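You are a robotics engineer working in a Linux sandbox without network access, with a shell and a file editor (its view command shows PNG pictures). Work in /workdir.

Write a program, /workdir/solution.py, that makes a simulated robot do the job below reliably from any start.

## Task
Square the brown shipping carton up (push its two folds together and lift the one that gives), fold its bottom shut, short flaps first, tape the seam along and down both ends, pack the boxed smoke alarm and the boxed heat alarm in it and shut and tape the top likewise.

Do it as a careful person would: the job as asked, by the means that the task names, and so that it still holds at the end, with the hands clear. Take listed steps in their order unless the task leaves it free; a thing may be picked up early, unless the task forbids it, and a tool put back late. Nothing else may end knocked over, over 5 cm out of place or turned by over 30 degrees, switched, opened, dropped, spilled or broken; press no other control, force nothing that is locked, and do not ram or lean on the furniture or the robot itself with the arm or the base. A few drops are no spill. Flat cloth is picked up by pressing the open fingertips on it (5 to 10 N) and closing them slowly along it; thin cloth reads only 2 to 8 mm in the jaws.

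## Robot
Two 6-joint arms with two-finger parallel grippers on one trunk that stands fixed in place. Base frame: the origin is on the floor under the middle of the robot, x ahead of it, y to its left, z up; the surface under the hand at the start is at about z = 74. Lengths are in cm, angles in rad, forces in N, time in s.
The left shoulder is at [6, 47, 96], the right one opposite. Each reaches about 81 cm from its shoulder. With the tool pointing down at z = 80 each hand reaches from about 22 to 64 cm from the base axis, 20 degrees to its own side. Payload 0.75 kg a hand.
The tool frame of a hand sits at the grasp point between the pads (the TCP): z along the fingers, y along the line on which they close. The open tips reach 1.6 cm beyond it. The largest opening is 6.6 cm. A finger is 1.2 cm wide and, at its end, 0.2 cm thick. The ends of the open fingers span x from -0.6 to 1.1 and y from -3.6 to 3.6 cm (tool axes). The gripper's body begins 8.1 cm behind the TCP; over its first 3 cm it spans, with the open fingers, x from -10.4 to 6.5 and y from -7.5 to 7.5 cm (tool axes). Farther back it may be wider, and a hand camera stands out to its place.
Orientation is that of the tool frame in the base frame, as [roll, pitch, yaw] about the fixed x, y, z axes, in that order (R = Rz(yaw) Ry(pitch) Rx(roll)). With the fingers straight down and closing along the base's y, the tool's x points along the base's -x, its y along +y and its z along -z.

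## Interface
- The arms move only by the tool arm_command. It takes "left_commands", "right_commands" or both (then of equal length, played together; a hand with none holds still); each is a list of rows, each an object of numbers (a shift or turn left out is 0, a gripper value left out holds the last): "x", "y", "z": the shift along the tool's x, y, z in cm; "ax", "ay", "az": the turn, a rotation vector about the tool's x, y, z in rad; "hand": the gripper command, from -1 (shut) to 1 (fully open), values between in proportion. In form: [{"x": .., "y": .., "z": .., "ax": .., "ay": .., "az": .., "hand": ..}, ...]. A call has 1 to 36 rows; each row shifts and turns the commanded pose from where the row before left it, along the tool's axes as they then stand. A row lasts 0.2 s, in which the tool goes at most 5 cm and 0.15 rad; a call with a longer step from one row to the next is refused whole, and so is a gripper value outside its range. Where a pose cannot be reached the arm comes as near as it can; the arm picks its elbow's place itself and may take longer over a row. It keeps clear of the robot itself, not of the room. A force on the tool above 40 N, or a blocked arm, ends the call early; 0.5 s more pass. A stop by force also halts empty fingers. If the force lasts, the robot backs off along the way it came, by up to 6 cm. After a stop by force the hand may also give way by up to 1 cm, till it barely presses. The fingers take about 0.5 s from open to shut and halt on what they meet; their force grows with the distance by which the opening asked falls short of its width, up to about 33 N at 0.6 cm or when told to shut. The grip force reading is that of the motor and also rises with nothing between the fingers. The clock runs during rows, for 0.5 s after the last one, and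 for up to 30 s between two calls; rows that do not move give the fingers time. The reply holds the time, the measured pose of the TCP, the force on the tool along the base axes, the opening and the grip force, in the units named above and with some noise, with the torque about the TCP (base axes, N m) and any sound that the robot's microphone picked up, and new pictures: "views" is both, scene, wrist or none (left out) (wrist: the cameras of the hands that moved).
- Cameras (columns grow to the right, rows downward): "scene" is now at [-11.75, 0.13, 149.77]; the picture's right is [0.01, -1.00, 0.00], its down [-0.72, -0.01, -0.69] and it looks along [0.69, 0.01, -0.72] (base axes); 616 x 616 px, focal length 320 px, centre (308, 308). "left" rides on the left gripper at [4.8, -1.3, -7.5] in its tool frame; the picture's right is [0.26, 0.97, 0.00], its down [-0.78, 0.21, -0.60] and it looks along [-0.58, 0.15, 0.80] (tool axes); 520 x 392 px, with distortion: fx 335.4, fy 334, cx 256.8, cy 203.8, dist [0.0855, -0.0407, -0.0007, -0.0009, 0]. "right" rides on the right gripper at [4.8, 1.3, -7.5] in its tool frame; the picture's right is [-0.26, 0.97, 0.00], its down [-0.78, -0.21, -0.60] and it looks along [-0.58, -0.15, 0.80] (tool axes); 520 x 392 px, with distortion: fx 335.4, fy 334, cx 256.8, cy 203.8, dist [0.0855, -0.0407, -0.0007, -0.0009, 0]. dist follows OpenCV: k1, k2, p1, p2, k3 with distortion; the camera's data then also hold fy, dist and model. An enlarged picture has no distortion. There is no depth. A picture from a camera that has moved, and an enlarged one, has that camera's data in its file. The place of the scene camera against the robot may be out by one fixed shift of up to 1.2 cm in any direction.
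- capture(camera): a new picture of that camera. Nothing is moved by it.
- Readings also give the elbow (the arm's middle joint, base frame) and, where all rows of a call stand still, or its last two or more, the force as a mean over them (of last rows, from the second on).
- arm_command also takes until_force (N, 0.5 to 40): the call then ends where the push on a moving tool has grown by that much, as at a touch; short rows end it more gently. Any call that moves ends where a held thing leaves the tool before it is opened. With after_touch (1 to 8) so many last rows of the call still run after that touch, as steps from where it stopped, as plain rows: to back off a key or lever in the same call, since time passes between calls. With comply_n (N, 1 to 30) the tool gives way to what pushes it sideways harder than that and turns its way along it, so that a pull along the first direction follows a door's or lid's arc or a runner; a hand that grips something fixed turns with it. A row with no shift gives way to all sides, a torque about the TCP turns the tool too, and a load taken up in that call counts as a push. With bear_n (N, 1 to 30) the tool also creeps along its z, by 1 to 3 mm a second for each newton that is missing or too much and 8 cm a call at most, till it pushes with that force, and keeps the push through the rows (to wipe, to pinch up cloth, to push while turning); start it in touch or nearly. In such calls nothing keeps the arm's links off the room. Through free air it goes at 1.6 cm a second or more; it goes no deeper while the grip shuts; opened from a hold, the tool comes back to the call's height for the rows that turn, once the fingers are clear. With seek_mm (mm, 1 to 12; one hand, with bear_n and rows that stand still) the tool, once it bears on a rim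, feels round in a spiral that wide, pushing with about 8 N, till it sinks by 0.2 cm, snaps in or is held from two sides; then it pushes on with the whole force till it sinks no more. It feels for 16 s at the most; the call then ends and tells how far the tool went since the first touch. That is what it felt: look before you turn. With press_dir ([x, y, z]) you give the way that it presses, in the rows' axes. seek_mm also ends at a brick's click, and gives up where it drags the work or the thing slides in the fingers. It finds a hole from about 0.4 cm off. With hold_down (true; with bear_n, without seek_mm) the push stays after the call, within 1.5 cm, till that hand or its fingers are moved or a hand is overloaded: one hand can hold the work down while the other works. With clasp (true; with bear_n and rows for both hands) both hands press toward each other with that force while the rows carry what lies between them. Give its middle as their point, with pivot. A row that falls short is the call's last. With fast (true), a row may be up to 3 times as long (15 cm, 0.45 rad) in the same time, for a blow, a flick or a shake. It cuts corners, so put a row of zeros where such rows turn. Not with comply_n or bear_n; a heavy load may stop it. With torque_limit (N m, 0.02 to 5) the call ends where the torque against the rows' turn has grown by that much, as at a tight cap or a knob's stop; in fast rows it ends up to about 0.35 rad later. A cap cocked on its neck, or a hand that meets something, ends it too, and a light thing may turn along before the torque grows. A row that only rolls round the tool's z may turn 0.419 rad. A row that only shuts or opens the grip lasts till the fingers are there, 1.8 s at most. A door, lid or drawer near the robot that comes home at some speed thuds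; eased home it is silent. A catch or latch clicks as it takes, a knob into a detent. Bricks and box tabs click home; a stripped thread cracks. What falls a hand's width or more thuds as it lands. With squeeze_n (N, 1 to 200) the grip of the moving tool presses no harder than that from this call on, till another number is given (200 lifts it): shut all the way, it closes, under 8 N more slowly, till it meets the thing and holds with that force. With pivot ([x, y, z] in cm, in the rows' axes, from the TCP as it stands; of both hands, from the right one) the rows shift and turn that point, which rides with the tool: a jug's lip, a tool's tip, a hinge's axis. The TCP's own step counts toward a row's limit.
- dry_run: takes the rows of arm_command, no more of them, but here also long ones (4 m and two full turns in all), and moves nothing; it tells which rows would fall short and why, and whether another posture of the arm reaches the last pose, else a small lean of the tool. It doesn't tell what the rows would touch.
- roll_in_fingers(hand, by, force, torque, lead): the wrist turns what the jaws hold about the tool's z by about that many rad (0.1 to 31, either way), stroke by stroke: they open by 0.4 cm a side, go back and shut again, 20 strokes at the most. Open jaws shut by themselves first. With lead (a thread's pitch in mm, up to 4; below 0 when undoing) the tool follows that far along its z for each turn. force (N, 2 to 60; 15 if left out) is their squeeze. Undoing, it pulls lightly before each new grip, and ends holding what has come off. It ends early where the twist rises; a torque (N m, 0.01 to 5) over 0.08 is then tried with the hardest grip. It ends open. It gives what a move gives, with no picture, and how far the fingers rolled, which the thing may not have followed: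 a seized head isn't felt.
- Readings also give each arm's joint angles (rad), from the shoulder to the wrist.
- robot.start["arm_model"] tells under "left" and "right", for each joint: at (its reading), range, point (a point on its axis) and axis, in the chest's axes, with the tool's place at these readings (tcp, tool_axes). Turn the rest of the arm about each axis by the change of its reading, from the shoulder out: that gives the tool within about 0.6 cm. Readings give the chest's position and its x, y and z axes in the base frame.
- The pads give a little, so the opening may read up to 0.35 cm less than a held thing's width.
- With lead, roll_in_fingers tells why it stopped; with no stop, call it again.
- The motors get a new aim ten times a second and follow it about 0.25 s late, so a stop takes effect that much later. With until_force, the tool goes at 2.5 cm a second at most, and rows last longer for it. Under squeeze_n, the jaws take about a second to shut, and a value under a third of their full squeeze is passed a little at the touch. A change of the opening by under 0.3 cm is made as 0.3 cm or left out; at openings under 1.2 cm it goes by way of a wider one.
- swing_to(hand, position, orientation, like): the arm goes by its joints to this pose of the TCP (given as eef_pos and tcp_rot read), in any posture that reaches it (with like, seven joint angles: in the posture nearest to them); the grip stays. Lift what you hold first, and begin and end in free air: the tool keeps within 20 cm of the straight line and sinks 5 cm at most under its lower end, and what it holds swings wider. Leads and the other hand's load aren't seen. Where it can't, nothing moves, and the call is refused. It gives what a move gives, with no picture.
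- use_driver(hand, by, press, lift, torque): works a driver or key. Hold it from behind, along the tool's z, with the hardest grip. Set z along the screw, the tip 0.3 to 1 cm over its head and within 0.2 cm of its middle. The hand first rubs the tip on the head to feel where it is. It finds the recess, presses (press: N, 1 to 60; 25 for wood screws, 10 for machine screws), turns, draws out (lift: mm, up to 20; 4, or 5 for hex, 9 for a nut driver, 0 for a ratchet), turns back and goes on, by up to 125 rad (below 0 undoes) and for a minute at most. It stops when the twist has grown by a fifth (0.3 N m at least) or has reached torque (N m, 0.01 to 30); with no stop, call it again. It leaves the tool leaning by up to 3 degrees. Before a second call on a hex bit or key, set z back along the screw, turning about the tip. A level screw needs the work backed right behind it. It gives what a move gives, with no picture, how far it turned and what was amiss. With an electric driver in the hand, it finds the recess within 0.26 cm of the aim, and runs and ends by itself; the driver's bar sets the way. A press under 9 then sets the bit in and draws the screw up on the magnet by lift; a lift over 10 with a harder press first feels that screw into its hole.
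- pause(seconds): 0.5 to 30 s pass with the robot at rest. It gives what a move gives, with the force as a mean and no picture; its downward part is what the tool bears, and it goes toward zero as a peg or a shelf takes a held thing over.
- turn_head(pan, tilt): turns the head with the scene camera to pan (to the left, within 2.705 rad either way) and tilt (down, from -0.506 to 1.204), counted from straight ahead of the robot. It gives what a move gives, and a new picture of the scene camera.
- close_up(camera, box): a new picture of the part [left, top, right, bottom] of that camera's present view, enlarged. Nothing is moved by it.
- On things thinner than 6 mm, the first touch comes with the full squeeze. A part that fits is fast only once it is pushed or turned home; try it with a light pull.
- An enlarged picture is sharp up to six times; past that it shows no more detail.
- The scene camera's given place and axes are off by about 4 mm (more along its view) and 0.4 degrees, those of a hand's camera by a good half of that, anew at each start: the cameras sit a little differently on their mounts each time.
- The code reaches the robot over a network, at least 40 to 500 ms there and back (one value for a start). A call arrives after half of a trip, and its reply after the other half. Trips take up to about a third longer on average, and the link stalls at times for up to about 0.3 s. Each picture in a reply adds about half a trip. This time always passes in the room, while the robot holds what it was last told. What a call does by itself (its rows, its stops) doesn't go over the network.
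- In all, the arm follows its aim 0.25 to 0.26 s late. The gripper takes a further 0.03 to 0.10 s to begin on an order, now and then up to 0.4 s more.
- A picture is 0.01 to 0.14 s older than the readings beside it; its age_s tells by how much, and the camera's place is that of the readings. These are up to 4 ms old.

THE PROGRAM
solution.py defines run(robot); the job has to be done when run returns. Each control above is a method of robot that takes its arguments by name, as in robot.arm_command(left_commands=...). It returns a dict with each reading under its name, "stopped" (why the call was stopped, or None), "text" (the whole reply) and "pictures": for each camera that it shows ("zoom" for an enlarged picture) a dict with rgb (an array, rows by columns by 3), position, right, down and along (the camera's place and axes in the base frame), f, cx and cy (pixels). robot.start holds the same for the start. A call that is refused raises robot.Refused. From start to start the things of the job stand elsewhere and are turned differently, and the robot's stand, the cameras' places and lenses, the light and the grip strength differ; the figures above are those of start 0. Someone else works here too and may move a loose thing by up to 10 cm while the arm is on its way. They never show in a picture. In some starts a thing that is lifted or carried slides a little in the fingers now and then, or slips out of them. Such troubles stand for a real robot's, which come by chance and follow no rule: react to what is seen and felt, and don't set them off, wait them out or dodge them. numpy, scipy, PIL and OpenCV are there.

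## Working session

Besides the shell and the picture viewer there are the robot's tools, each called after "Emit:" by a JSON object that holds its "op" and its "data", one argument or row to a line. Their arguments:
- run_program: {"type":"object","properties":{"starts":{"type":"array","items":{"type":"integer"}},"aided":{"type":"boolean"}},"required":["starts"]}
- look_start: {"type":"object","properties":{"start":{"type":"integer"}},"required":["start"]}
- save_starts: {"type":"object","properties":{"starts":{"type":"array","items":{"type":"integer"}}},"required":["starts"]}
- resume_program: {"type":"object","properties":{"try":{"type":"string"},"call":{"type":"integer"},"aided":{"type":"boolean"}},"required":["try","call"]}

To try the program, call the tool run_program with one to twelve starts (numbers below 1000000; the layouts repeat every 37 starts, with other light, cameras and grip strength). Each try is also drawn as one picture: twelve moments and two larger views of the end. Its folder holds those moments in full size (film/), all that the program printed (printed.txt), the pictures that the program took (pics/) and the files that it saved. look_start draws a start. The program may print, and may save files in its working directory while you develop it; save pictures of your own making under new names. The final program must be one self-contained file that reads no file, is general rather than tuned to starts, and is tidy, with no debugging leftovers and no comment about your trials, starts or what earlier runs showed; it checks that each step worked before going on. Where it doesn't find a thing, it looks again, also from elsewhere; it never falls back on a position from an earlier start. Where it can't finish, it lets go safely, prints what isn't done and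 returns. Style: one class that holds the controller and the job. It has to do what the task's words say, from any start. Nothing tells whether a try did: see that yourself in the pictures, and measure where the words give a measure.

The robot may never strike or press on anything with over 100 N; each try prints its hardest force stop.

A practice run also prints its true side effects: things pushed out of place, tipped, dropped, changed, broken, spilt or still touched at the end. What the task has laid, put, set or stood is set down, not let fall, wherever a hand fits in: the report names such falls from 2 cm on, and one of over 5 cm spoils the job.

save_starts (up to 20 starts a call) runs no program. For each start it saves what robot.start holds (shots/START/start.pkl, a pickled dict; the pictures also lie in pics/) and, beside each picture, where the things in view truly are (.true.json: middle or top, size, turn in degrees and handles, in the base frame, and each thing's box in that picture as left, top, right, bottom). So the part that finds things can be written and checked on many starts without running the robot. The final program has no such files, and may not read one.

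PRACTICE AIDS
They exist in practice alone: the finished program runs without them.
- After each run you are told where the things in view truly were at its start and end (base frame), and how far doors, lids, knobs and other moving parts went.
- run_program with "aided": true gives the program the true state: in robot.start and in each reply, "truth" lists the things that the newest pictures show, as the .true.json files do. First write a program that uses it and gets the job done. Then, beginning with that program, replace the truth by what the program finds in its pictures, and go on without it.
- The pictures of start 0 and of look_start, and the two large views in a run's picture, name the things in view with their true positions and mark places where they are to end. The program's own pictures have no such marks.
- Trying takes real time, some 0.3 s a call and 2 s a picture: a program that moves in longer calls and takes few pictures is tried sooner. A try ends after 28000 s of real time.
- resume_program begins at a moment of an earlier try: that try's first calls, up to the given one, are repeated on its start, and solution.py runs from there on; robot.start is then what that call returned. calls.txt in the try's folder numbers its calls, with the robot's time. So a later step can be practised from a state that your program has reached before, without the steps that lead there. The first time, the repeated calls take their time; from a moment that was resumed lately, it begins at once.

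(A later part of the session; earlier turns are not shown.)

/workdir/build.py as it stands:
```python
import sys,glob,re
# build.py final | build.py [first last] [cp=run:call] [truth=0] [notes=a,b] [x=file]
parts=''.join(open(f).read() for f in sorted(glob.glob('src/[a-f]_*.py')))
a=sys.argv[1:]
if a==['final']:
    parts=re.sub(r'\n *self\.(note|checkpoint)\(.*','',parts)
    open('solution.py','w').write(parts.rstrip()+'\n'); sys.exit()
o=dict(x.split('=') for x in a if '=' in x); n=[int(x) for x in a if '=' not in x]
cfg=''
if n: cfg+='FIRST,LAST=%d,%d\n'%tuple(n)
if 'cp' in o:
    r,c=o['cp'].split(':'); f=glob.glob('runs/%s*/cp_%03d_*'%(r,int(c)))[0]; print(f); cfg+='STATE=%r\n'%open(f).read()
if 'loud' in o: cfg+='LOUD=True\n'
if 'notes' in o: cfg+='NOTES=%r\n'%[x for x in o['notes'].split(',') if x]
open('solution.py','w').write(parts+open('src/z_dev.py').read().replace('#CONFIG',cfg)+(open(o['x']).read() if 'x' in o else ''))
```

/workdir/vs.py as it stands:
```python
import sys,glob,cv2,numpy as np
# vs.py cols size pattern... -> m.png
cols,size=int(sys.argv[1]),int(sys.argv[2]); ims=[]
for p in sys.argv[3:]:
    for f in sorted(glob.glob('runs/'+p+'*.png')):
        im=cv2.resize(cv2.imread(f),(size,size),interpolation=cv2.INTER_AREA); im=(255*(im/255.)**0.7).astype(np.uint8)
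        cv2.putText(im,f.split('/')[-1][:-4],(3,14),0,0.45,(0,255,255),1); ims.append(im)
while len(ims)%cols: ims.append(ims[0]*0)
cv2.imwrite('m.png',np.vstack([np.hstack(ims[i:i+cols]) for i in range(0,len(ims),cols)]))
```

View /workdir/m0.png

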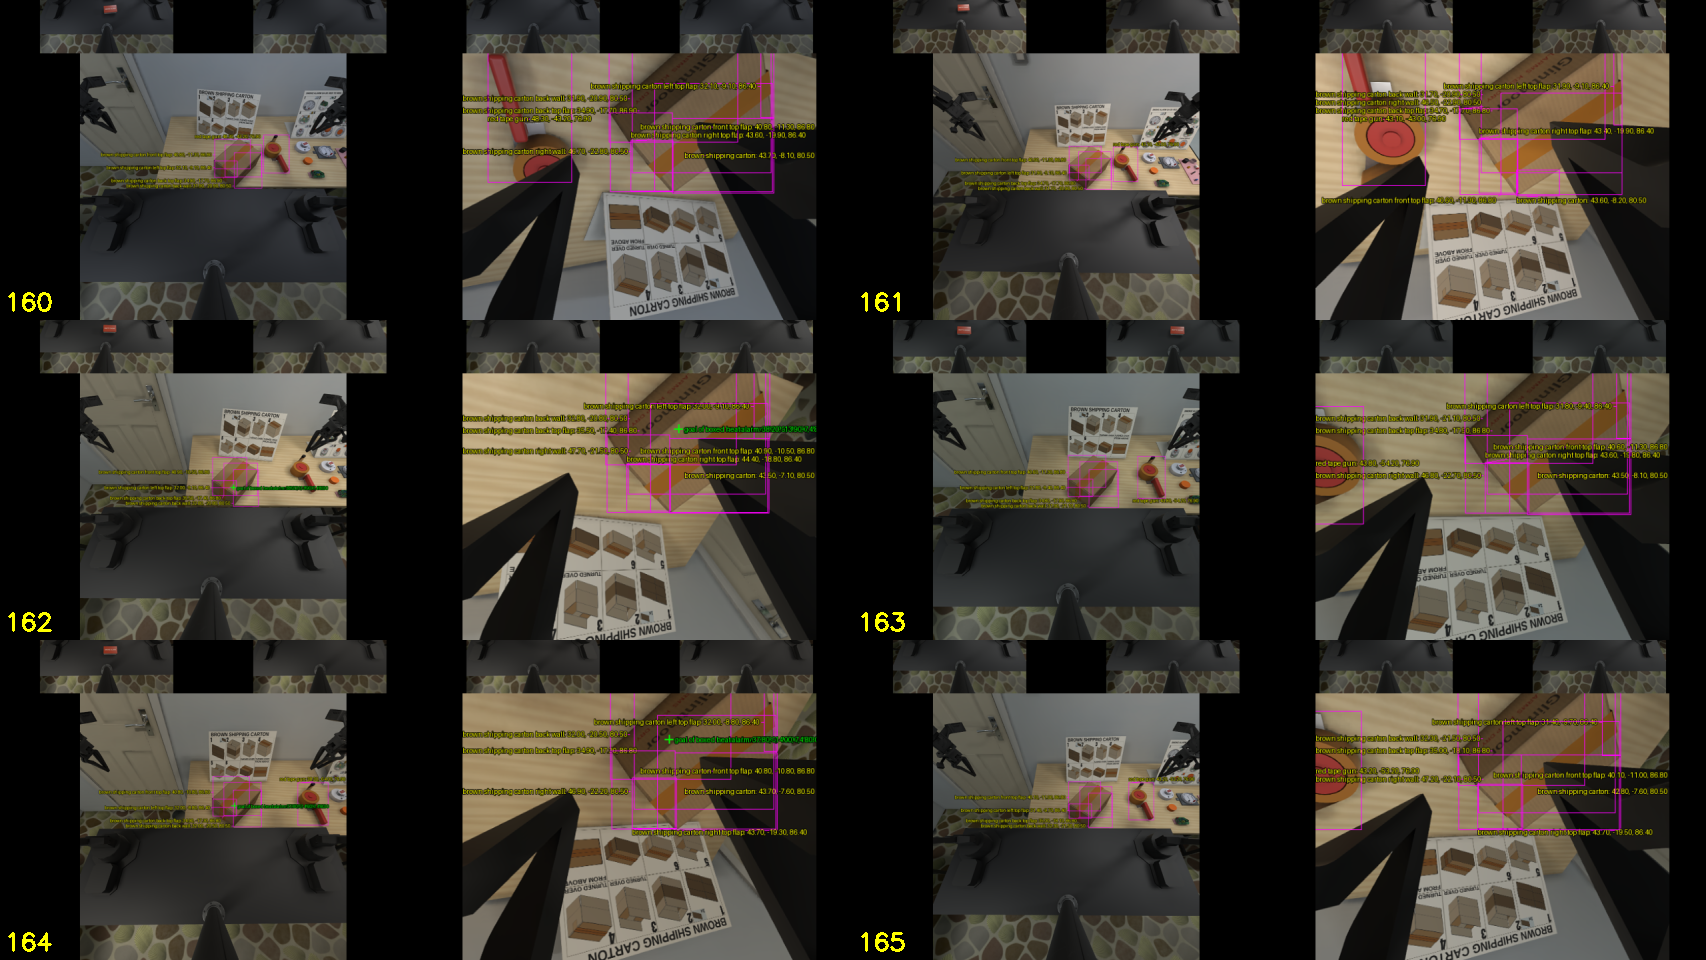

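View /workdir/m6.png

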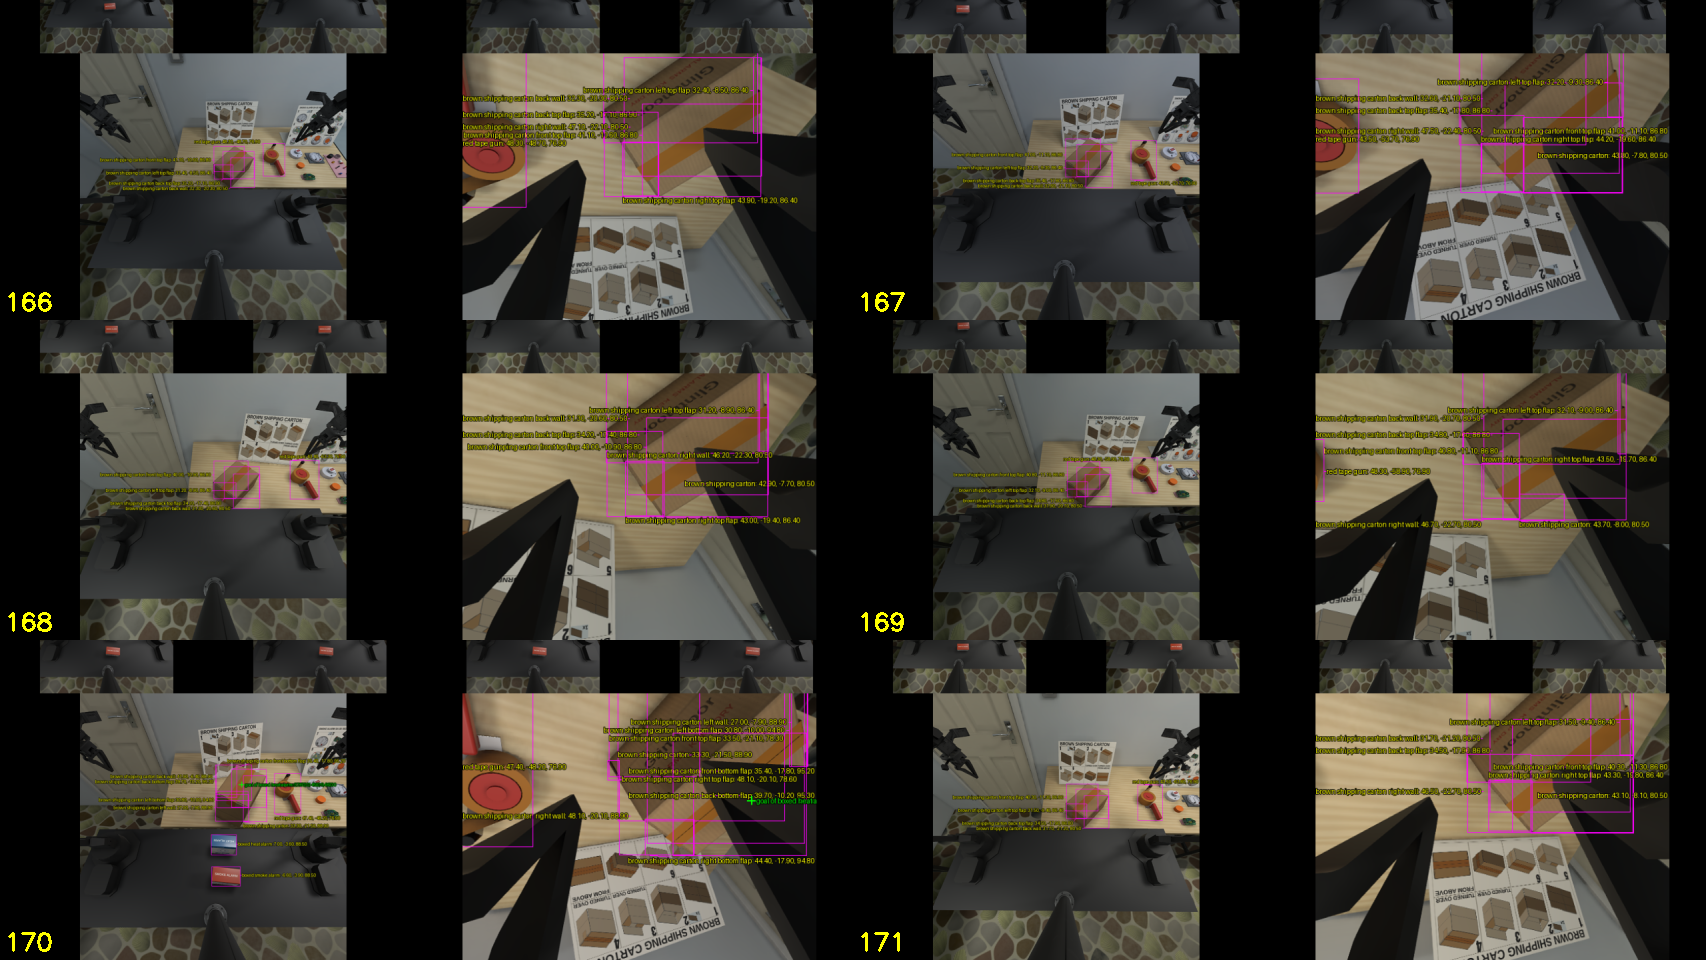

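```bash
cd /workdir && ls runs/164_start170 runs/164_start170/pics | head -80; grep -n -i -E "snap|rip" runs/164_start170/calls.txt | head -100; head -5 runs/164_start170/calls.txt
```

```text
runs/164_start170:
calls.txt
film
film.png
pics
printed.txt
solution.py

runs/164_start170/pics:
000_left.json
000_left.png
000_right.json
000_right.png
000_scene.json
000_scene.png
005_scene.json
005_scene.png
008_zoom.json
008_zoom.png
010_zoom.json
010_zoom.png
012_zoom.json
012_zoom.png
015_zoom.json
015_zoom.png
017_zoom.json
017_zoom.png
019_zoom.json
019_zoom.png
022_zoom.json
022_zoom.png
024_zoom.json
024_zoom.png
027_zoom.json
027_zoom.png
029_zoom.json
029_zoom.png
032_scene.json
032_scene.png
033_zoom.json
033_zoom.png
034_scene.json
034_scene.png
035_zoom.json
035_zoom.png
036_scene.json
036_scene.png
037_zoom.json
037_zoom.png
043_zoom.json
043_zoom.png
062_scene.json
062_scene.png
063_zoom.json
063_zoom.png
064_scene.json
064_scene.png
065_zoom.json
065_zoom.png
071_zoom.json
071_zoom.png
090_scene.json
090_scene.png
091_zoom.json
091_zoom.png
092_scene.json
092_scene.png
093_zoom.json
093_zoom.png
094_scene.json
094_scene.png
095_zoom.json
095_zoom.png
101_zoom.json
101_zoom.png
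113_scene.json
113_scene.png
114_zoom.json
114_zoom.png
121_zoom.json
1 0.8 s swing_to
2 1.6 s swing_to
3 5.3 s arm_command
4 6.4 s turn_head
5 12.7 s arm_command
```

```bash
cd /workdir && python3 build.py notes=x x=x11.py && cat x11.py | head -60; cat src/z_dev.py | head -120; ls runs/164_start170/pics | grep png | tr '\n' ' '
```

```text
def true_roller(job):
    job.look(job.carton.origin, 32)
    t = job.robot.T.get('red tape gun')
    if not t or 'handles' not in t: return 'no gun'
    K = true_carton(job.robot.T, job.carton); K = Place(vec(*K.origin[:2], job.carton.origin[2]), K.yaw)
    c, h = K.local(np.array(t['centre'])), K.local(np.array(t['handles'][0]))
    d = (h - c)[1:]; tilt = np.degrees(np.arctan2(d[0], d[1])) - np.degrees(np.arctan2(1.69, 9.38))
    r = c + rx(-tilt) @ vec(0, 5.15, -14.3)
    return 'TRUE %.2f %.2f tilt %.0f X %.2f c %.2f' % (r[1], r[2], tilt, c[0] + (c[0] - h[0]) * 1.52, c[0])


def logged_roll(job, *legs, **kw):
    try: return CartonPacker.roll(job, *legs, **kw)
    finally:
        l = legs[-1]
        if l[2] in (65, 35, 50) or l[1] in (TAIL, -1.5) or l[3:] in (((1, -8),), ((-5, 0),)): log('   ', true_roller(job))
Dev.roll = logged_roll

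# ============================================================================ DEV
import sys, base64, json, pickle, time, traceback
np.set_printoptions(precision=2, suppress=True, linewidth=170)
STATE, FIRST, LAST, NOTES, LOUD = None, 0, 99, True, False
#CONFIG


def fmt(x):
    if isinstance(x, Place): return '(%.1f %.1f %.1f|%.0f)' % (*x.origin, x.yaw)
    if isinstance(x, (float, np.floating)): return '%.2f' % x
    return str(x)


def log(*a, loud=False):
    s = ' '.join(map(fmt, a)); open('log.txt', 'a').write(s + '\n')
    if loud or LOUD: print(s)


class Counting:
    def __init__(self, robot, n):
        self._r, self.n, self.start, self.Refused, self.heard, self.T, self.pic = robot, n, robot.start, robot.Refused, [], {}, None

    def __getattr__(self, name):
        def call(**kw):
            self.n += 1
            r = getattr(self._r, name)(**kw)
            if r.get('pictures'):
                self.pic = next(iter(r['pictures'].values())); self.truth = r.get('truth') or []
                self.T = {t['name'].replace('brown shipping carton ', ''): t for t in self.truth}
            for l in r['text'].split('\n'):
                if l.startswith('heard'):
                    self.heard.append(l[7:])
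                    if set(l[7:].replace(',', ' ').split()) - {'rip', 'snap'}: log('  HEARD', self.n, l[:100], loud=True)
                elif name not in ('dry_run', 'capture', 'close_up', 'turn_head') and not l.startswith(('hardest', 'stops so', 'time', 'left_', 'right_', 'chest', 'head', 'left joints', 'right joints', 'truth')) and l.strip():
                    log('  TEXT', self.n, l[:110], loud='left the tool' not in l)
            return r
        return call


def true_place(T, name, guess):
    if name in BOXES:
        t = T['boxed ' + name]; return Place(vec(*t['centre'][:2], t['foot_top_z'][0]), guess.yaw + wrap(t['yaw'] - guess.yaw, 180))
    if name == 'tape gun':
        t = T['red tape gun']; return Place(vec(*t['centre'][:2], TABLE), t['yaw'])
    if name == 'carton' and guess.origin[2] > 75: return true_carton(T, guess)
    t = T['inside']; p = Place(vec(*t['top'][:2], TABLE), t['yaw'] + 90)
    return Place(p.at(5.7, -8.5, 0), p.yaw)


class Dev(CartonPacker):
    def save(self, tag, **more):
        cam, name = self.robot.pic, 'g%03d_%s' % (self.robot.n, tag.replace(' ', '_'))
        cv2.imwrite(name + '.png', cam['rgb'][:, :, ::-1])
        json.dump({k: (v.tolist() if hasattr(v, 'tolist') else v) for k, v in cam.items() if k != 'rgb'} | {'truth': self.robot.truth, 'corr': self.correction.tolist(), 'tint': self.table_tint.tolist(), 'read': {k: v for k, v in self.reply.items() if k.startswith(('left', 'right'))}} | more, open(name + '.json', 'w'))

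    def state(self):
        T = self.robot.T; g = lambda n, k='now': T.get(n, {}).get(k)
        try: c = fmt(true_carton(T, self.carton))
        except Exception: c = ''
        r = lambda x: '-' if x is None else '%.0f' % x
        if 'back wall' in T and 'left wall' in T and abs(g('left wall', 'centre')[2] - 88.9) > 0.5 and (g('left bottom flap') or 0) < 5: c += ' %s %s' % (np.array(g('left wall', 'centre')), np.array(g('back wall', 'centre')))
        return f"| {c} wall {r(g('left wall'))} B {' '.join(r(g(n + ' bottom flap')) for n in ('left', 'right', 'front', 'back'))} T {' '.join(r(g(n + ' top flap')) for n in ('left', 'right', 'front', 'back'))}" + self.gun_state()

    def gun_state(self):
        t = self.robot.T.get('red tape gun')
        if not t or t['centre'][2] < 82 or 'handles' not in t: return ''
        try: K = true_carton(self.robot.T, self.carton)
        except Exception: return ''
        c, h = K.local(np.array(t['centre']))[0], K.local(np.array(t['handles'][0]))[0]
        return ' gun x %.1f tilt %s' % (c + (c - h) * 1.5, t.get('tilt'))

    def note(self, tag, *a, loud=False):
        s = ''
        if tag == 'seen':
            if isinstance(a[1], Place):
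                self.save(a[0], place=[*a[1].origin, a[1].yaw])
                try:
                    t = true_place(self.robot.T, a[0], a[1]); e = (a[1].origin - t.origin)[:2]; s = 'ERR %.2f %.2f %.1f' % (*e, wrap(a[1].yaw - t.yaw))
                    if a[0] in ('carton', 'lying carton'): s += ' ' + self.state()
                except Exception: pass
        elif tag in ('tip', 'box held', 'gun held'): self.save(tag, offset=[o.tolist() for o in self.offset.values()])
        elif tag == 'still': self.save(tag, place=[*a[0].origin, a[0].yaw])
        elif tag not in ('roll', 'calibrated') and not tag.startswith('q ') and (NOTES is True or any(tag.startswith(n) for n in NOTES) or tag in ('end', 'failed', 'retry')):
            self.look(self.carton.origin if self.carton else vec(38, -10, 80), 30); self.save(tag); s = self.state()
        log(self.robot.n, tag, *a, ' '.join(self.robot.heard), s, loud=loud); self.robot.heard.clear()

    def checkpoint(self, tag):
        st = {k: v for k, v in self.__dict__.items() if k not in ('robot', 'reply', 'overview', 'put_back', 'gun_rest', 'rises', 'seen')}
        plain = lambda v: ({'_t': type(v).__name__, 'v': tuple(v)} if isinstance(v, (Aim, Place)) else {k: plain(x) for k, x in v.items()} if isinstance(v, dict) else v)
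        open('cp_%03d_%s.b64' % (self.robot.n, tag.replace(' ', '_')), 'wb').write(base64.b64encode(pickle.dumps((self.robot.n, plain(st)))))
        log('==', self.robot.n, 't=%.0f' % self.reply['time'], tag)


def true_carton(T, guess):
    yaws = [np.degrees(np.arctan2(t['axis'][1], t['axis'][0])) for n, t in T.items() if 'flap' in n and n[0] in 'fb']
    yaws = yaws or [np.degrees(np.arctan2(t['axis'][1], t['axis'][0])) + 90 for n, t in T.items() if 'flap' in n]
    yaw = guess.yaw + np.mean([wrap(y + 90 - guess.yaw, 180) for y in yaws])
    walls = {n: np.array(T[n]['centre']) for n in ('left wall', 'right wall', 'back wall', 'brown shipping carton') if n in T}
    for a, b in (('left wall', 'right wall'), ('back wall', 'brown shipping carton')):
        if a in walls and b in walls: return Place((walls[a] + walls[b]) / 2, yaw)
    cs = []
    for n, w in walls.items():
        d = rz(yaw) @ (vec(0, 12.17, 0) if n[0] in 'lr' else vec(8.67, 0, 0))
        cs.append(min((w + d, w - d), key=lambda c: np.linalg.norm((c - guess.origin)[:2])))
    return Place(np.mean(cs, axis=0), yaw)


def run(robot):
    n, st = pickle.loads(base64.b64decode(STATE)) if STATE else (0, {})
    job = Dev(Counting(robot, n))
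    rich = lambda v: ({'Aim': Aim, 'Place': Place}[v['_t']](*v['v']) if '_t' in v else {k: rich(x) for k, x in v.items()}) if isinstance(v, dict) else v
    job.__dict__.update(rich(st))
    if 'gun_rest' in st: job.gun_home = job.gun_rest
    try:
        if 'custom' in globals(): return custom(job)
        for i, (name, step) in enumerate(job.steps()):
            if FIRST <= i <= LAST:
                job.checkpoint('%d %s' % (i, name)); step()
        job.checkpoint('%d end' % (LAST + 1)); job.note('end', loud=True)
000_left.png 000_right.png 000_scene.png 005_scene.png 008_zoom.png 010_zoom.png 012_zoom.png 015_zoom.png 017_zoom.png 019_zoom.png 022_zoom.png 024_zoom.png 027_zoom.png 029_zoom.png 032_scene.png 033_zoom.png 034_scene.png 035_zoom.png 036_scene.png 037_zoom.png 043_zoom.png 062_scene.png 063_zoom.png 064_scene.png 065_zoom.png 071_zoom.png 090_scene.png 091_zoom.png 092_scene.png 093_zoom.png 094_scene.png 095_zoom.png 101_zoom.png 113_scene.png 114_zoom.png 121_zoom.png 135_scene.png 136_zoom.png 139_zoom.png 155_scene.png 156_zoom.png 159_zoom.png 178_zoom.png 179_scene.png 180_zoom.png 183_zoom.png 187_zoom.png 195_zoom.png 201_zoom.png 232_zoom.png 233_zoom.png 236_zoom.png 243_zoom.png 246_zoom.png 248_scene.png 249_zoom.png 250_zoom.png 255_zoom.png 262_zoom.png 312_zoom.png 315_zoom.png 321_zoom.png 324_zoom.png 327_scene.png 328_zoom.png 329_zoom.png 335_zoom.png 344_zoom.png 386_zoom.png 389_zoom.png 396_zoom.png 399_zoom.png 401_scene.png 402_zoom.png 403_zoom.png 409_zoom.png 415_zoom.png 467_zoom.png 468_zoom.png 469_zoom.png 472_zoom.png 478_zoom.png 481_zoom.png 488_zoom.png 491_zoom.png 493_scene.png 494_zoom.png 495_zoom.png 501_zoom.png 510_zoom.png 568_zoom.png 569_zoom.png 570_zoom.png 574_zoom.png 580_zoom.png 583_zoom.png 589_zoom.png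 592_zoom.png 594_scene.png 595_zoom.png 596_zoom.png 603_zoom.png 612_zoom.png 652_zoom.png 655_zoom.png 661_zoom.png 664_zoom.png 670_zoom.png 673_zoom.png 675_scene.png 676_zoom.png 677_zoom.png 682_zoom.png 691_zoom.png 748_zoom.png 749_zoom.png 750_zoom.png 753_zoom.png 759_zoom.png 762_zoom.png 768_zoom.png 771_zoom.png 773_scene.png 774_zoom.png 775_zoom.png 782_zoom.png 791_zoom.png 845_zoom.png 846_zoom.png 847_zoom.png 850_zoom.png 857_zoom.png 860_zoom.png 866_zoom.png 869_zoom.png 871_scene.png 872_zoom.png 873_zoom.png 880_zoom.png 887_zoom.png 
```

View /workdir/runs/164_start170/film.png

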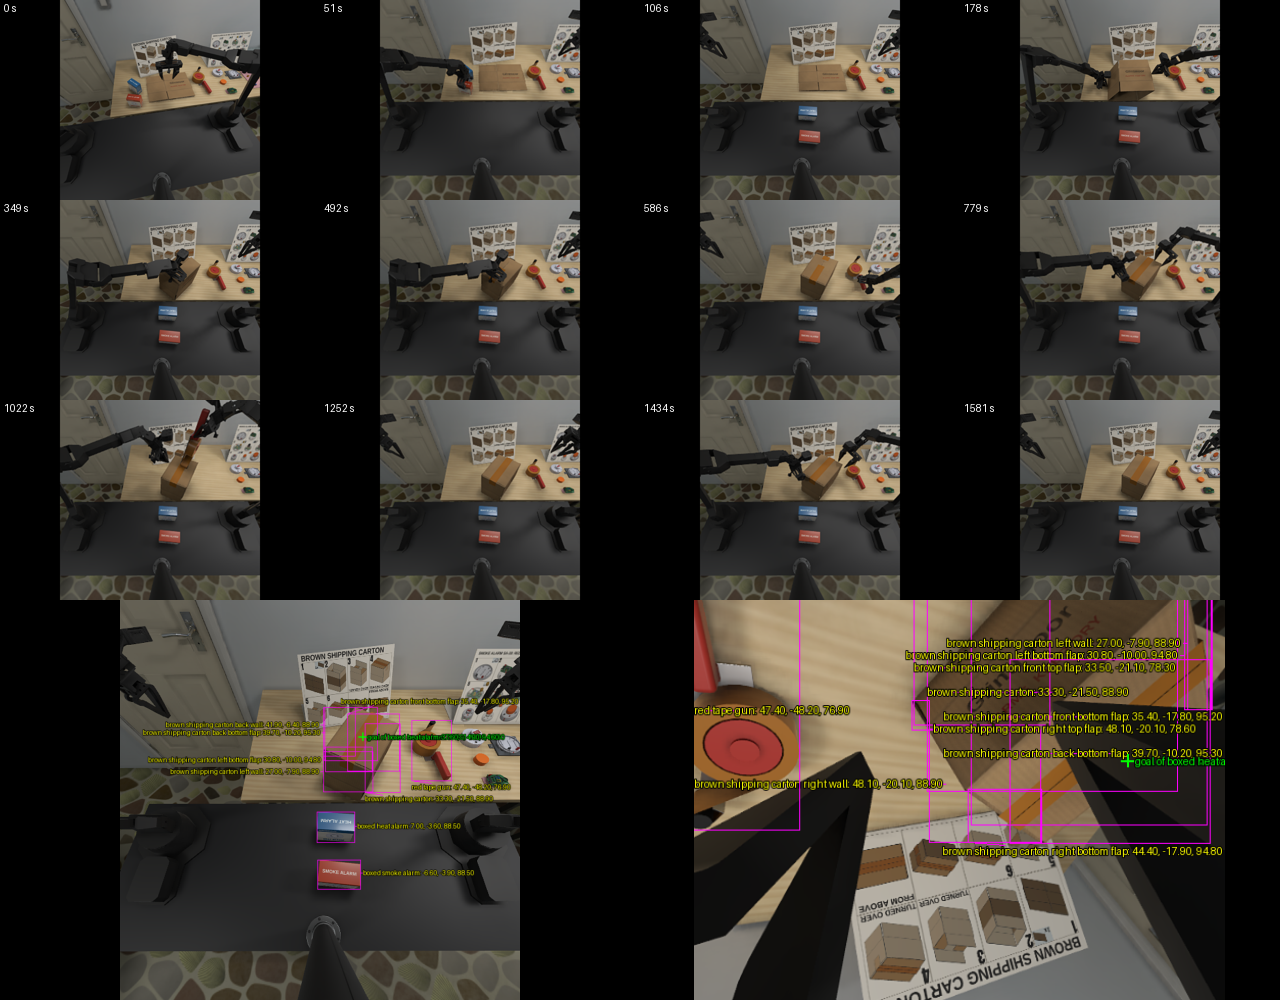

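```bash
cd /workdir && python3 vs.py 4 420 164_start170/pics/312 164_start170/pics/386 164_start170/pics/467 164_start170/pics/469 164_start170/pics/568 164_start170/pics/570 164_start170/pics/652 164_start170/pics/748 164_start170/pics/750 164_start170/pics/845 164_start170/pics/847 164_start170/pics/880
```

```text
(no output)
```

View /workdir/m.png

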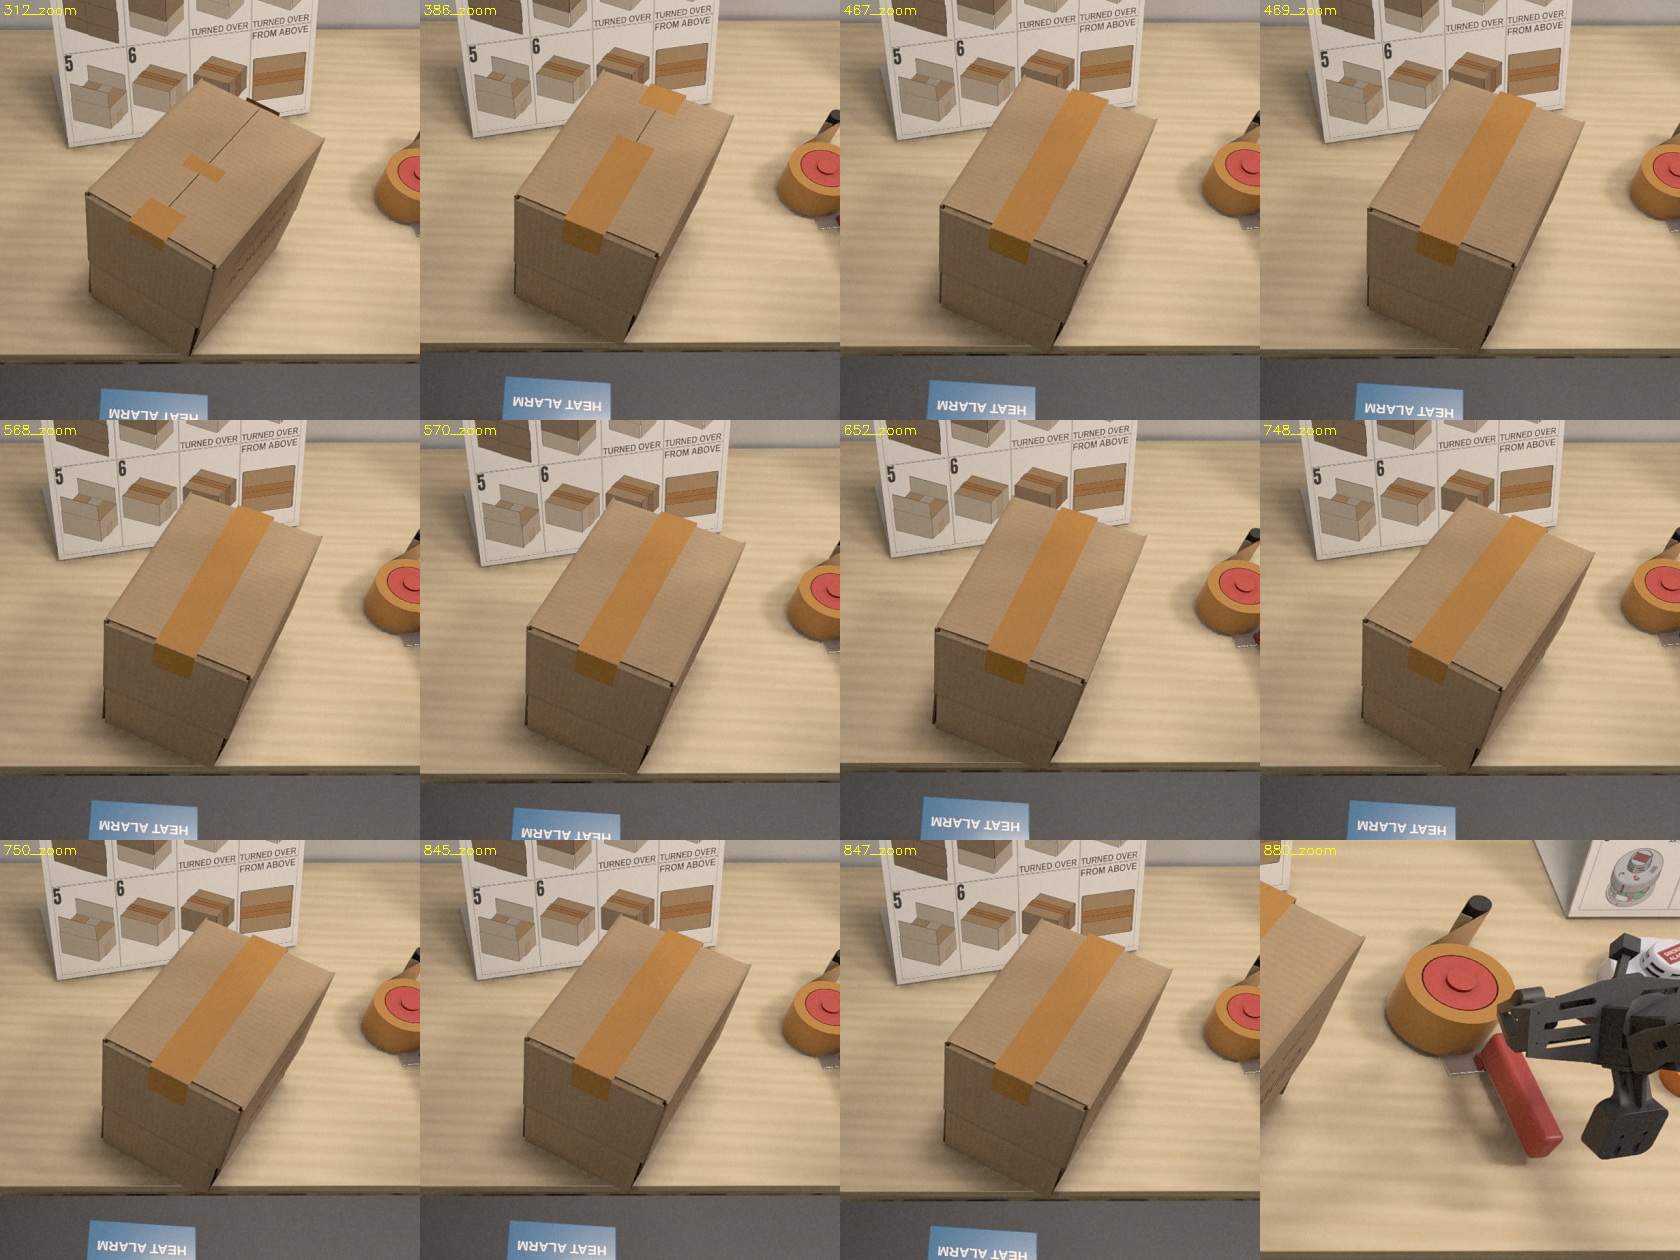

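Emit:
{"op": "run_program", "data": {
  "starts": [170,167],
  "aided": true
}}

```text
start 170: the program ran to its end; ended at 861 s after 519 calls; force stops 0; side effects: none; picture: runs/165_start170/film.png
truly, at the start (base frame, cm): boxed smoke alarm middle [32.7, 12.4, 79.2], turned 73.0 degrees; brown shipping carton inside top [41.6, -10.0, 82.8], turned -90.0 degrees; boxed heat alarm middle [47.5, 12.1, 79.2], turned 43.0 degrees; brown shipping carton left bottom flap middle [37.0, -6.5, 74.9], turned to 0.0 degrees (shut 90.0, open 0.0); brown shipping carton front bottom flap middle [36.6, -10.0, 74.2], turned to 0.0 degrees (shut 90.0, open 0.0); brown shipping carton back bottom flap middle [36.7, -27.0, 75.2], turned to 0.0 degrees (shut 90.0, open 0.0); brown shipping carton left wall middle [47.2, -6.4, 74.9], turned to 2.0 degrees (shut 90.0, open 0.0); brown shipping carton back wall middle [47.4, -26.9, 75.2], turned to 178.0 degrees (shut 90.0, open 0.0); brown shipping carton left top flap middle [57.5, -6.4, 74.9], turned to 0.0 degrees (shut 90.0, open 0.0); brown shipping carton front top flap middle [57.9, -9.9, 74.2], turned to 0.0 degrees (shut 90.0, open 0.0); brown shipping carton back top flap middle [58.0, -26.9, 75.2], turned to 0.0 degrees (shut 90.0, open 0.0)
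truly, at the end (base frame, cm): brown shipping carton middle [43.6, -7.9, 80.5], turned -41.0 degrees; brown shipping carton back top flap middle [34.9, -17.6, 86.8], turned to 89.9 degrees (shut 90.0, open 0.0); brown shipping carton right top flap middle [43.7, -19.5, 86.4], turned to 89.7 degrees (shut 90.0, open 0.0); brown shipping carton back wall middle [32.0, -20.8, 80.5], turned to 89.8 degrees (shut 90.0, open 0.0); brown shipping carton front top flap middle [40.7, -11.1, 86.8], turned to 90.0 degrees (shut 90.0, open 0.0); brown shipping carton right wall middle [46.9, -22.4, 80.5], turned to 90.2 degrees (shut 90.0, open 0.0); brown shipping carton left top flap middle [31.9, -9.2, 86.4], turned to 89.7 degrees (shut 90.0, open 0.0); red tape gun middle [49.2, -48.3, 76.9], turned 5.0 degrees
truly, parts that move: brown shipping carton left bottom flap turns from 90 (shut) to 0 (open) degrees: 0 at the start, 0 to 95.3 on the way, 89.7 at the end; brown shipping carton front bottom flap turns from 90 (shut) to 0 (open) degrees: 0 at the start, -5.6 to 90.3 on the way, 90 at the end; brown shipping carton back bottom flap turns from 90 (shut) to 0 (open) degrees: 0 at the start, -2.6 to 90 on the way, 90 at the end; brown shipping carton left wall turns from 90 (shut) to 0 (open) degrees: 2 at the start, 2 to 133.1 on the way, 90.2 at the end; brown shipping carton back wall turns from 90 (shut) to 0 (open) degrees: 178 at the start, 46.9 to 178 on the way, 89.8 at the end; brown shipping carton left top flap turns from 90 (shut) to 0 (open) degrees: 0 at the start, 0 to 94.5 on the way, 89.7 at the end; brown shipping carton front top flap turns from 90 (shut) to 0 (open) degrees: 0 at the start, -7.3 to 90 on the way, 90 at the end; brown shipping carton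 back top flap turns from 90 (shut) to 0 (open) degrees: 0 at the start, -9.3 to 90.3 on the way, 89.9 at the end
519 end  | (37.8 -14.4 80.5|49) wall - B - - - - T 90 90 90 90

start 167: the program ran to its end; ended at 266 s after 175 calls; force stops 0; side effects: sh smoke is still touched; sh heat was dropped, not set down; boxed heat alarm was let fall 9 cm into its place; picture: runs/165_start167/film.png
truly, at the start (base frame, cm): boxed smoke alarm middle [38.1, 12.5, 79.2], turned 178.0 degrees; brown shipping carton inside top [33.9, -9.4, 82.8], turned -92.0 degrees; boxed heat alarm middle [60.7, 11.9, 79.2], turned 23.0 degrees; brown shipping carton back wall middle [38.9, -26.6, 75.2], turned to 178.0 degrees (shut 90.0, open 0.0); brown shipping carton back bottom flap middle [28.3, -26.2, 75.2], turned to 0.0 degrees (shut 90.0, open 0.0); brown shipping carton back top flap middle [49.5, -27.0, 75.2], turned to 0.0 degrees (shut 90.0, open 0.0); brown shipping carton front bottom flap middle [29.0, -9.2, 74.2], turned to 0.0 degrees (shut 90.0, open 0.0); brown shipping carton left wall middle [39.8, -6.1, 74.9], turned to 2.0 degrees (shut 90.0, open 0.0); brown shipping carton left bottom flap middle [29.5, -5.7, 74.9], turned to 0.0 degrees (shut 90.0, open 0.0); brown shipping carton front top flap middle [50.2, -10.1, 74.2], turned to 0.0 degrees (shut 90.0, open 0.0); brown shipping carton left top flap middle [50.0, -6.5, 74.9], turned to 0.0 degrees (shut 90.0, open 0.0); carton leaflet middle [69.6, -18.1, 87.3], turned -82.0 degrees; red tape gun middle [42.4, -53.8, 76.9], turned 5.0 degrees
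truly, at the end (base frame, cm): brown shipping carton middle [39.6, -9.6, 74.2], turned -92.0 degrees; boxed smoke alarm middle [-5.7, -3.3, 88.5], turned 89.0 degrees; brown shipping carton inside top [33.9, -9.4, 82.8], turned -92.0 degrees; boxed heat alarm middle [63.2, 7.3, 76.8], turned -10.0 degrees; brown shipping carton left top flap middle [50.0, -6.5, 74.9], turned to 0.0 degrees (shut 90.0, open 0.0); brown shipping carton front top flap middle [50.2, -10.1, 74.2], turned to 0.0 degrees (shut 90.0, open 0.0); brown shipping carton left wall middle [39.8, -6.1, 74.9], turned to 2.0 degrees (shut 90.0, open 0.0); carton leaflet middle [69.6, -18.1, 87.3], turned -82.0 degrees; brown shipping carton left bottom flap middle [29.5, -5.7, 74.9], turned to 0.0 degrees (shut 90.0, open 0.0); brown shipping carton right bottom flap middle [28.5, -29.7, 74.5], turned to -0.0 degrees (shut 90.0, open 0.0); brown shipping carton back bottom flap middle [28.3, -26.2, 75.2], turned to 0.0 degrees (shut 90.0, open 0.0); brown shipping carton right wall middle [38.8, -30.1, 74.5], turned to 2.0 degrees (shut 90.0, open 0.0); brown shipping carton back wall middle [38.9, -26.6, 75.2], turned to 178.0 degrees (shut 90.0, open 0.0); red tape gun middle [42.4, -53.8, 76.9], turned 5.0 degrees; brown shipping carton front bottom flap middle [29.0, -9.2, 74.2], turned to 0.0 degrees (shut 90.0, open 0.0); brown shipping carton back top flap middle [49.5, -27.0, 75.2], turned to 0.0 degrees (shut 90.0, open 0.0)
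truly, parts that move: brown shipping carton back wall turns from 90 (shut) to 0 (open) degrees: 178 at the start, 178 to 178 on the way, 178 at the end; brown shipping carton back bottom flap turns from 90 (shut) to 0 (open) degrees: 0 at the start, 0 to 0 on the way, 0 at the end; brown shipping carton back top flap turns from 90 (shut) to 0 (open) degrees: 0 at the start, 0 to 0 on the way, 0 at the end; brown shipping carton front bottom flap turns from 90 (shut) to 0 (open) degrees: 0 at the start, 0 to 0 on the way, 0 at the end; brown shipping carton left wall turns from 90 (shut) to 0 (open) degrees: 2 at the start, 2 to 2 on the way, 2 at the end; brown shipping carton left bottom flap turns from 90 (shut) to 0 (open) degrees: 0 at the start, 0 to 0 on the way, 0 at the end; brown shipping carton front top flap turns from 90 (shut) to 0 (open) degrees: 0 at the start, 0 to 0 on the way, 0 at the end; brown shipping carton left top flap turns from 90 (shut) to 0 (open) degrees: 0 at the start, 0 to 0 on the way, 0 at the end
oxes the left hand cannot reach [63.  8. 83.]  |  [39.8 -6.1 74.9] [ 38.9 -26.6  75.2] wall 2 B 0 -0 0 0 T 0 - 0 0
113 fallen heat alarm 0 (62.9 7.5 74.0|171) 0.70 0.42  
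117 q tipping 0 -0.18 {'left': (115, 10), 'right': (-115, 0)}  
117 q tipping 90 -0.18 {'left': (-115, 0), 'right': (-115, 0)}  
117 q tipping -90 -0.11 {'left': (-115, -20), 'right': (-115, -20)}  
117 q tipping 180 -0.17 {'left': (115, 0), 'right': (-115, 0)}  
119 retry park_boxes the left hand cannot reach [63.  8. 83.]  |  [39.8 -6.1 74.9] [ 38.9 -26.6  75.2] wall 2 B 0 -0 0 0 T 0 - 0 0
127 fallen heat alarm 0 (62.9 7.5 74.0|170) 0.70 0.42  
131 q tipping 0 -0.18 {'left': (115, 10), 'right': (-115, 0)}  
131 q tipping 90 -0.18 {'left': (-115, 0), 'right': (-115, 0)}  
131 q tipping -90 -0.11 {'left': (-115, -20), 'right': (-115, -20)}  
131 q tipping 180 -0.17 {'left': (115, 0), 'right': (-115, 0)}  
133 retry park_boxes the left hand cannot reach [63.  8. 83.]  |  [39.8 -6.1 74.9] [ 38.9 -26.6  75.2] wall 2 B 0 -0 0 0 T 0 - 0 0
141 fallen heat alarm 0 (62.9 7.4 74.0|171) 0.70 0.42  
145 q tipping 0 -0.18 {'left': (115, 10), 'right': (-115, 0)}  
145 q tipping 90 -0.18 {'left': (-115, 0), 'right': (-115, 0)}  
145 q tipping -90 -0.11 {'left': (-115, -20), 'right': (-115, -20)}  
145 q tipping 180 -0.17 {'left': (115, 0), 'right': (-115, 0)}  
147 retry park_boxes the left hand cannot reach [63.  8. 83.]  |  [39.8 -6.1 74.9] [ 38.9 -26.6  75.2] wall 2 B 0 -0 0 0 T 0 - 0 0
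155 fallen heat alarm 0 (62.9 7.4 74.0|171) 0.70 0.42  
159 q tipping 0 -0.18 {'left': (115, 10), 'right': (-115, 0)}  
159 q tipping 90 -0.18 {'left': (-115, 0), 'right': (-115, 0)}  
159 q tipping -90 -0.11 {'left': (-115, -20), 'right': (-115, -20)}  
159 q tipping 180 -0.17 {'left': (115, 0), 'right': (-115, 0)}  
161 retry park_boxes the left hand cannot reach [63.  8. 83.]  |  [39.8 -6.1 74.9] [ 38.9 -26.6  75.2] wall 2 B 0 -0 0 0 T 0 - 0 0
169 fallen heat alarm 0 (62.9 7.5 74.0|171) 0.70 0.42  
173 q tipping 0 -0.18 {'left': (115, 10), 'right': (-115, 0)}  
173 q tipping 90 -0.18 {'left': (-115, 0), 'right': (-115, 0)}  
173 q tipping -90 -0.11 {'left': (-115, -20), 'right': (-115, -20)}  
173 q tipping 180 -0.17 {'left': (115, 0), 'right': (-115, 0)}  
FAILED Trouble('the left hand cannot reach [63.  8. 83.]') ['<lambda>:1765', 'persist:773', 'park_boxes:1059', 'tip_up:1029', 'drag:688', 'move:599', 'play:551', 'command_for:536']
175 failed  |  [39.8 -6.1 74.9] [ 38.9 -26.6  75.2] wall 2 B 0 -0 0 0 T 0 - 0 0
```

```bash
cd /workdir && grep -v -E " q |^[0-9]+ roll" runs/165_start167/log.txt | head -70 | cut -c1-170
```

```text
== 0 t=0 0 getting ready
6 tip left [ 28.05  21.93 102.  ] [-0.99 -0.62] 0.94  
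6 tip right [ 28.15 -38.08 101.98] [-0.12 -0.49] 0.95  
8 tip left [25.69  6.19 93.99] [-0.79 -0.21] 0.97  
8 tip right [ 26.1  -21.88  94.18] [-0.29 -0.5 ] 0.95  
10 tip left [34.15  4.16 95.78] [-0.78 -0.32] 0.97  
10 tip right [ 34.2  -20.11  95.77] [-0.19 -0.52] 0.98  
12 tip left [36.1  -2.11 91.99] [-0.73  0.23] 0.97  
12 tip right [ 36.15 -14.1   92.02] [-0.18 -0.91] 0.98  
14 tip left [38.18 -0.07 93.97] [-0.68  0.21] 0.94  
14 tip right [ 38.07 -15.91  94.07] [-0.1  -1.04] 0.96  
16 tip left [25.65 -2.25 98.09] [-0.77  0.41] 0.97  
16 tip right [ 26.11 -13.89  98.03] [-0.14 -1.14] 0.97  
18 tip left [ 26.14  17.87 102.27] [-0.99  0.22] 0.94  
18 tip right [ 26.09 -34.18 102.11] [ 0.33 -1.1 ] 0.83  
20 tip left [37.94 19.77 92.05] [-1.05 -0.12] 0.96  
20 tip right [ 38.04 -35.9   91.96] [ 0.12 -1.17] 0.92  
22 tip left [36.23 21.89 94.  ] [-0.86 -0.  ] 0.94  
22 tip right [ 36.13 -37.91  94.02] [ 0.   -0.86] 0.95  
24 tip left [ 25.93  21.84 102.22] [-1.11 -0.37] 0.96  
24 tip right [ 25.99 -38.17 102.17] [ 0.12 -0.62] 0.91  
25 calibrated 20 [ 0.16 -0.36 -0.57  0.07 -0.14  0.08] [-0.5   0.23  0.06  1.26  0.4   0.  ] [-0.42 -0.03 -0.22  1.7   0.96  0.  ] 0.05  
27 seen tape gun (41.8 -53.3 74.0|5) 0.92  ERR -0.65 0.48 -0.1
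== 27 t=45 1 setting the boxes aside
29 seen smoke alarm (37.7 12.6 74.0|-3) 0.71  ERR -0.37 0.11 -0.6
31 seen heat alarm (60.2 12.0 74.0|23) 0.73  ERR -0.49 0.13 -0.3
55 seen smoke alarm (-5.9 -3.1 83.3|89) 0.84  ERR -0.18 0.24 0.2
57 seen heat alarm (60.3 12.0 74.0|23) 0.73  ERR -0.43 0.14 -0.3
  TEXT 69 left hand out of reach, approached as far as the arm can: row 2 (row 2: the arm is stretched; short by 1.2 cm 
70 retry park_boxes a pose was out of reach  |  [39.8 -6.1 74.9] [ 38.9 -26.6  75.2] wall 2 B 0 -0 0 0 T 0 - 0 0
85 fallen heat alarm 0 (62.9 7.5 74.0|170) 0.70 0.42  
89 seen smoke alarm (-5.9 -3.1 83.3|89) 0.84  ERR -0.18 0.24 0.2
91 retry park_boxes the left hand cannot reach [63.  8. 83.]  |  [39.8 -6.1 74.9] [ 38.9 -26.6  75.2] wall 2 B 0 -0 0 0 T 0 - 0 0
99 fallen heat alarm 0 (62.9 7.5 74.0|171) 0.70 0.42  
103 seen smoke alarm (-5.9 -3.1 83.3|89) 0.84  ERR -0.18 0.24 0.2
105 retry park_boxes the left hand cannot reach [63.  8. 83.]  |  [39.8 -6.1 74.9] [ 38.9 -26.6  75.2] wall 2 B 0 -0 0 0 T 0 - 0 0
113 fallen heat alarm 0 (62.9 7.5 74.0|171) 0.70 0.42  
117 seen smoke alarm (-5.9 -3.1 83.3|89) 0.84  ERR -0.18 0.24 0.2
119 retry park_boxes the left hand cannot reach [63.  8. 83.]  |  [39.8 -6.1 74.9] [ 38.9 -26.6  75.2] wall 2 B 0 -0 0 0 T 0 - 0 0
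127 fallen heat alarm 0 (62.9 7.5 74.0|170) 0.70 0.42  
131 seen smoke alarm (-5.9 -3.1 83.3|89) 0.84  ERR -0.19 0.24 0.2
133 retry park_boxes the left hand cannot reach [63.  8. 83.]  |  [39.8 -6.1 74.9] [ 38.9 -26.6  75.2] wall 2 B 0 -0 0 0 T 0 - 0 0
141 fallen heat alarm 0 (62.9 7.4 74.0|171) 0.70 0.42  
145 seen smoke alarm (-5.9 -3.1 83.3|89) 0.84  ERR -0.18 0.24 0.2
147 retry park_boxes the left hand cannot reach [63.  8. 83.]  |  [39.8 -6.1 74.9] [ 38.9 -26.6  75.2] wall 2 B 0 -0 0 0 T 0 - 0 0
155 fallen heat alarm 0 (62.9 7.4 74.0|171) 0.70 0.42  
159 seen smoke alarm (-5.9 -3.1 83.3|89) 0.84  ERR -0.19 0.24 0.2
161 retry park_boxes the left hand cannot reach [63.  8. 83.]  |  [39.8 -6.1 74.9] [ 38.9 -26.6  75.2] wall 2 B 0 -0 0 0 T 0 - 0 0
169 fallen heat alarm 0 (62.9 7.5 74.0|171) 0.70 0.42  
173 seen smoke alarm (-5.9 -3.1 83.3|89) 0.84  ERR -0.19 0.24 0.2
FAILED Trouble('the left hand cannot reach [63.  8. 83.]') ['<lambda>:1765', 'persist:773', 'park_boxes:1059', 'tip_up:1029', 'drag:688', 'move:599', 'play:551', 'command
175 failed  |  [39.8 -6.1 74.9] [ 38.9 -26.6  75.2] wall 2 B 0 -0 0 0 T 0 - 0 0
```

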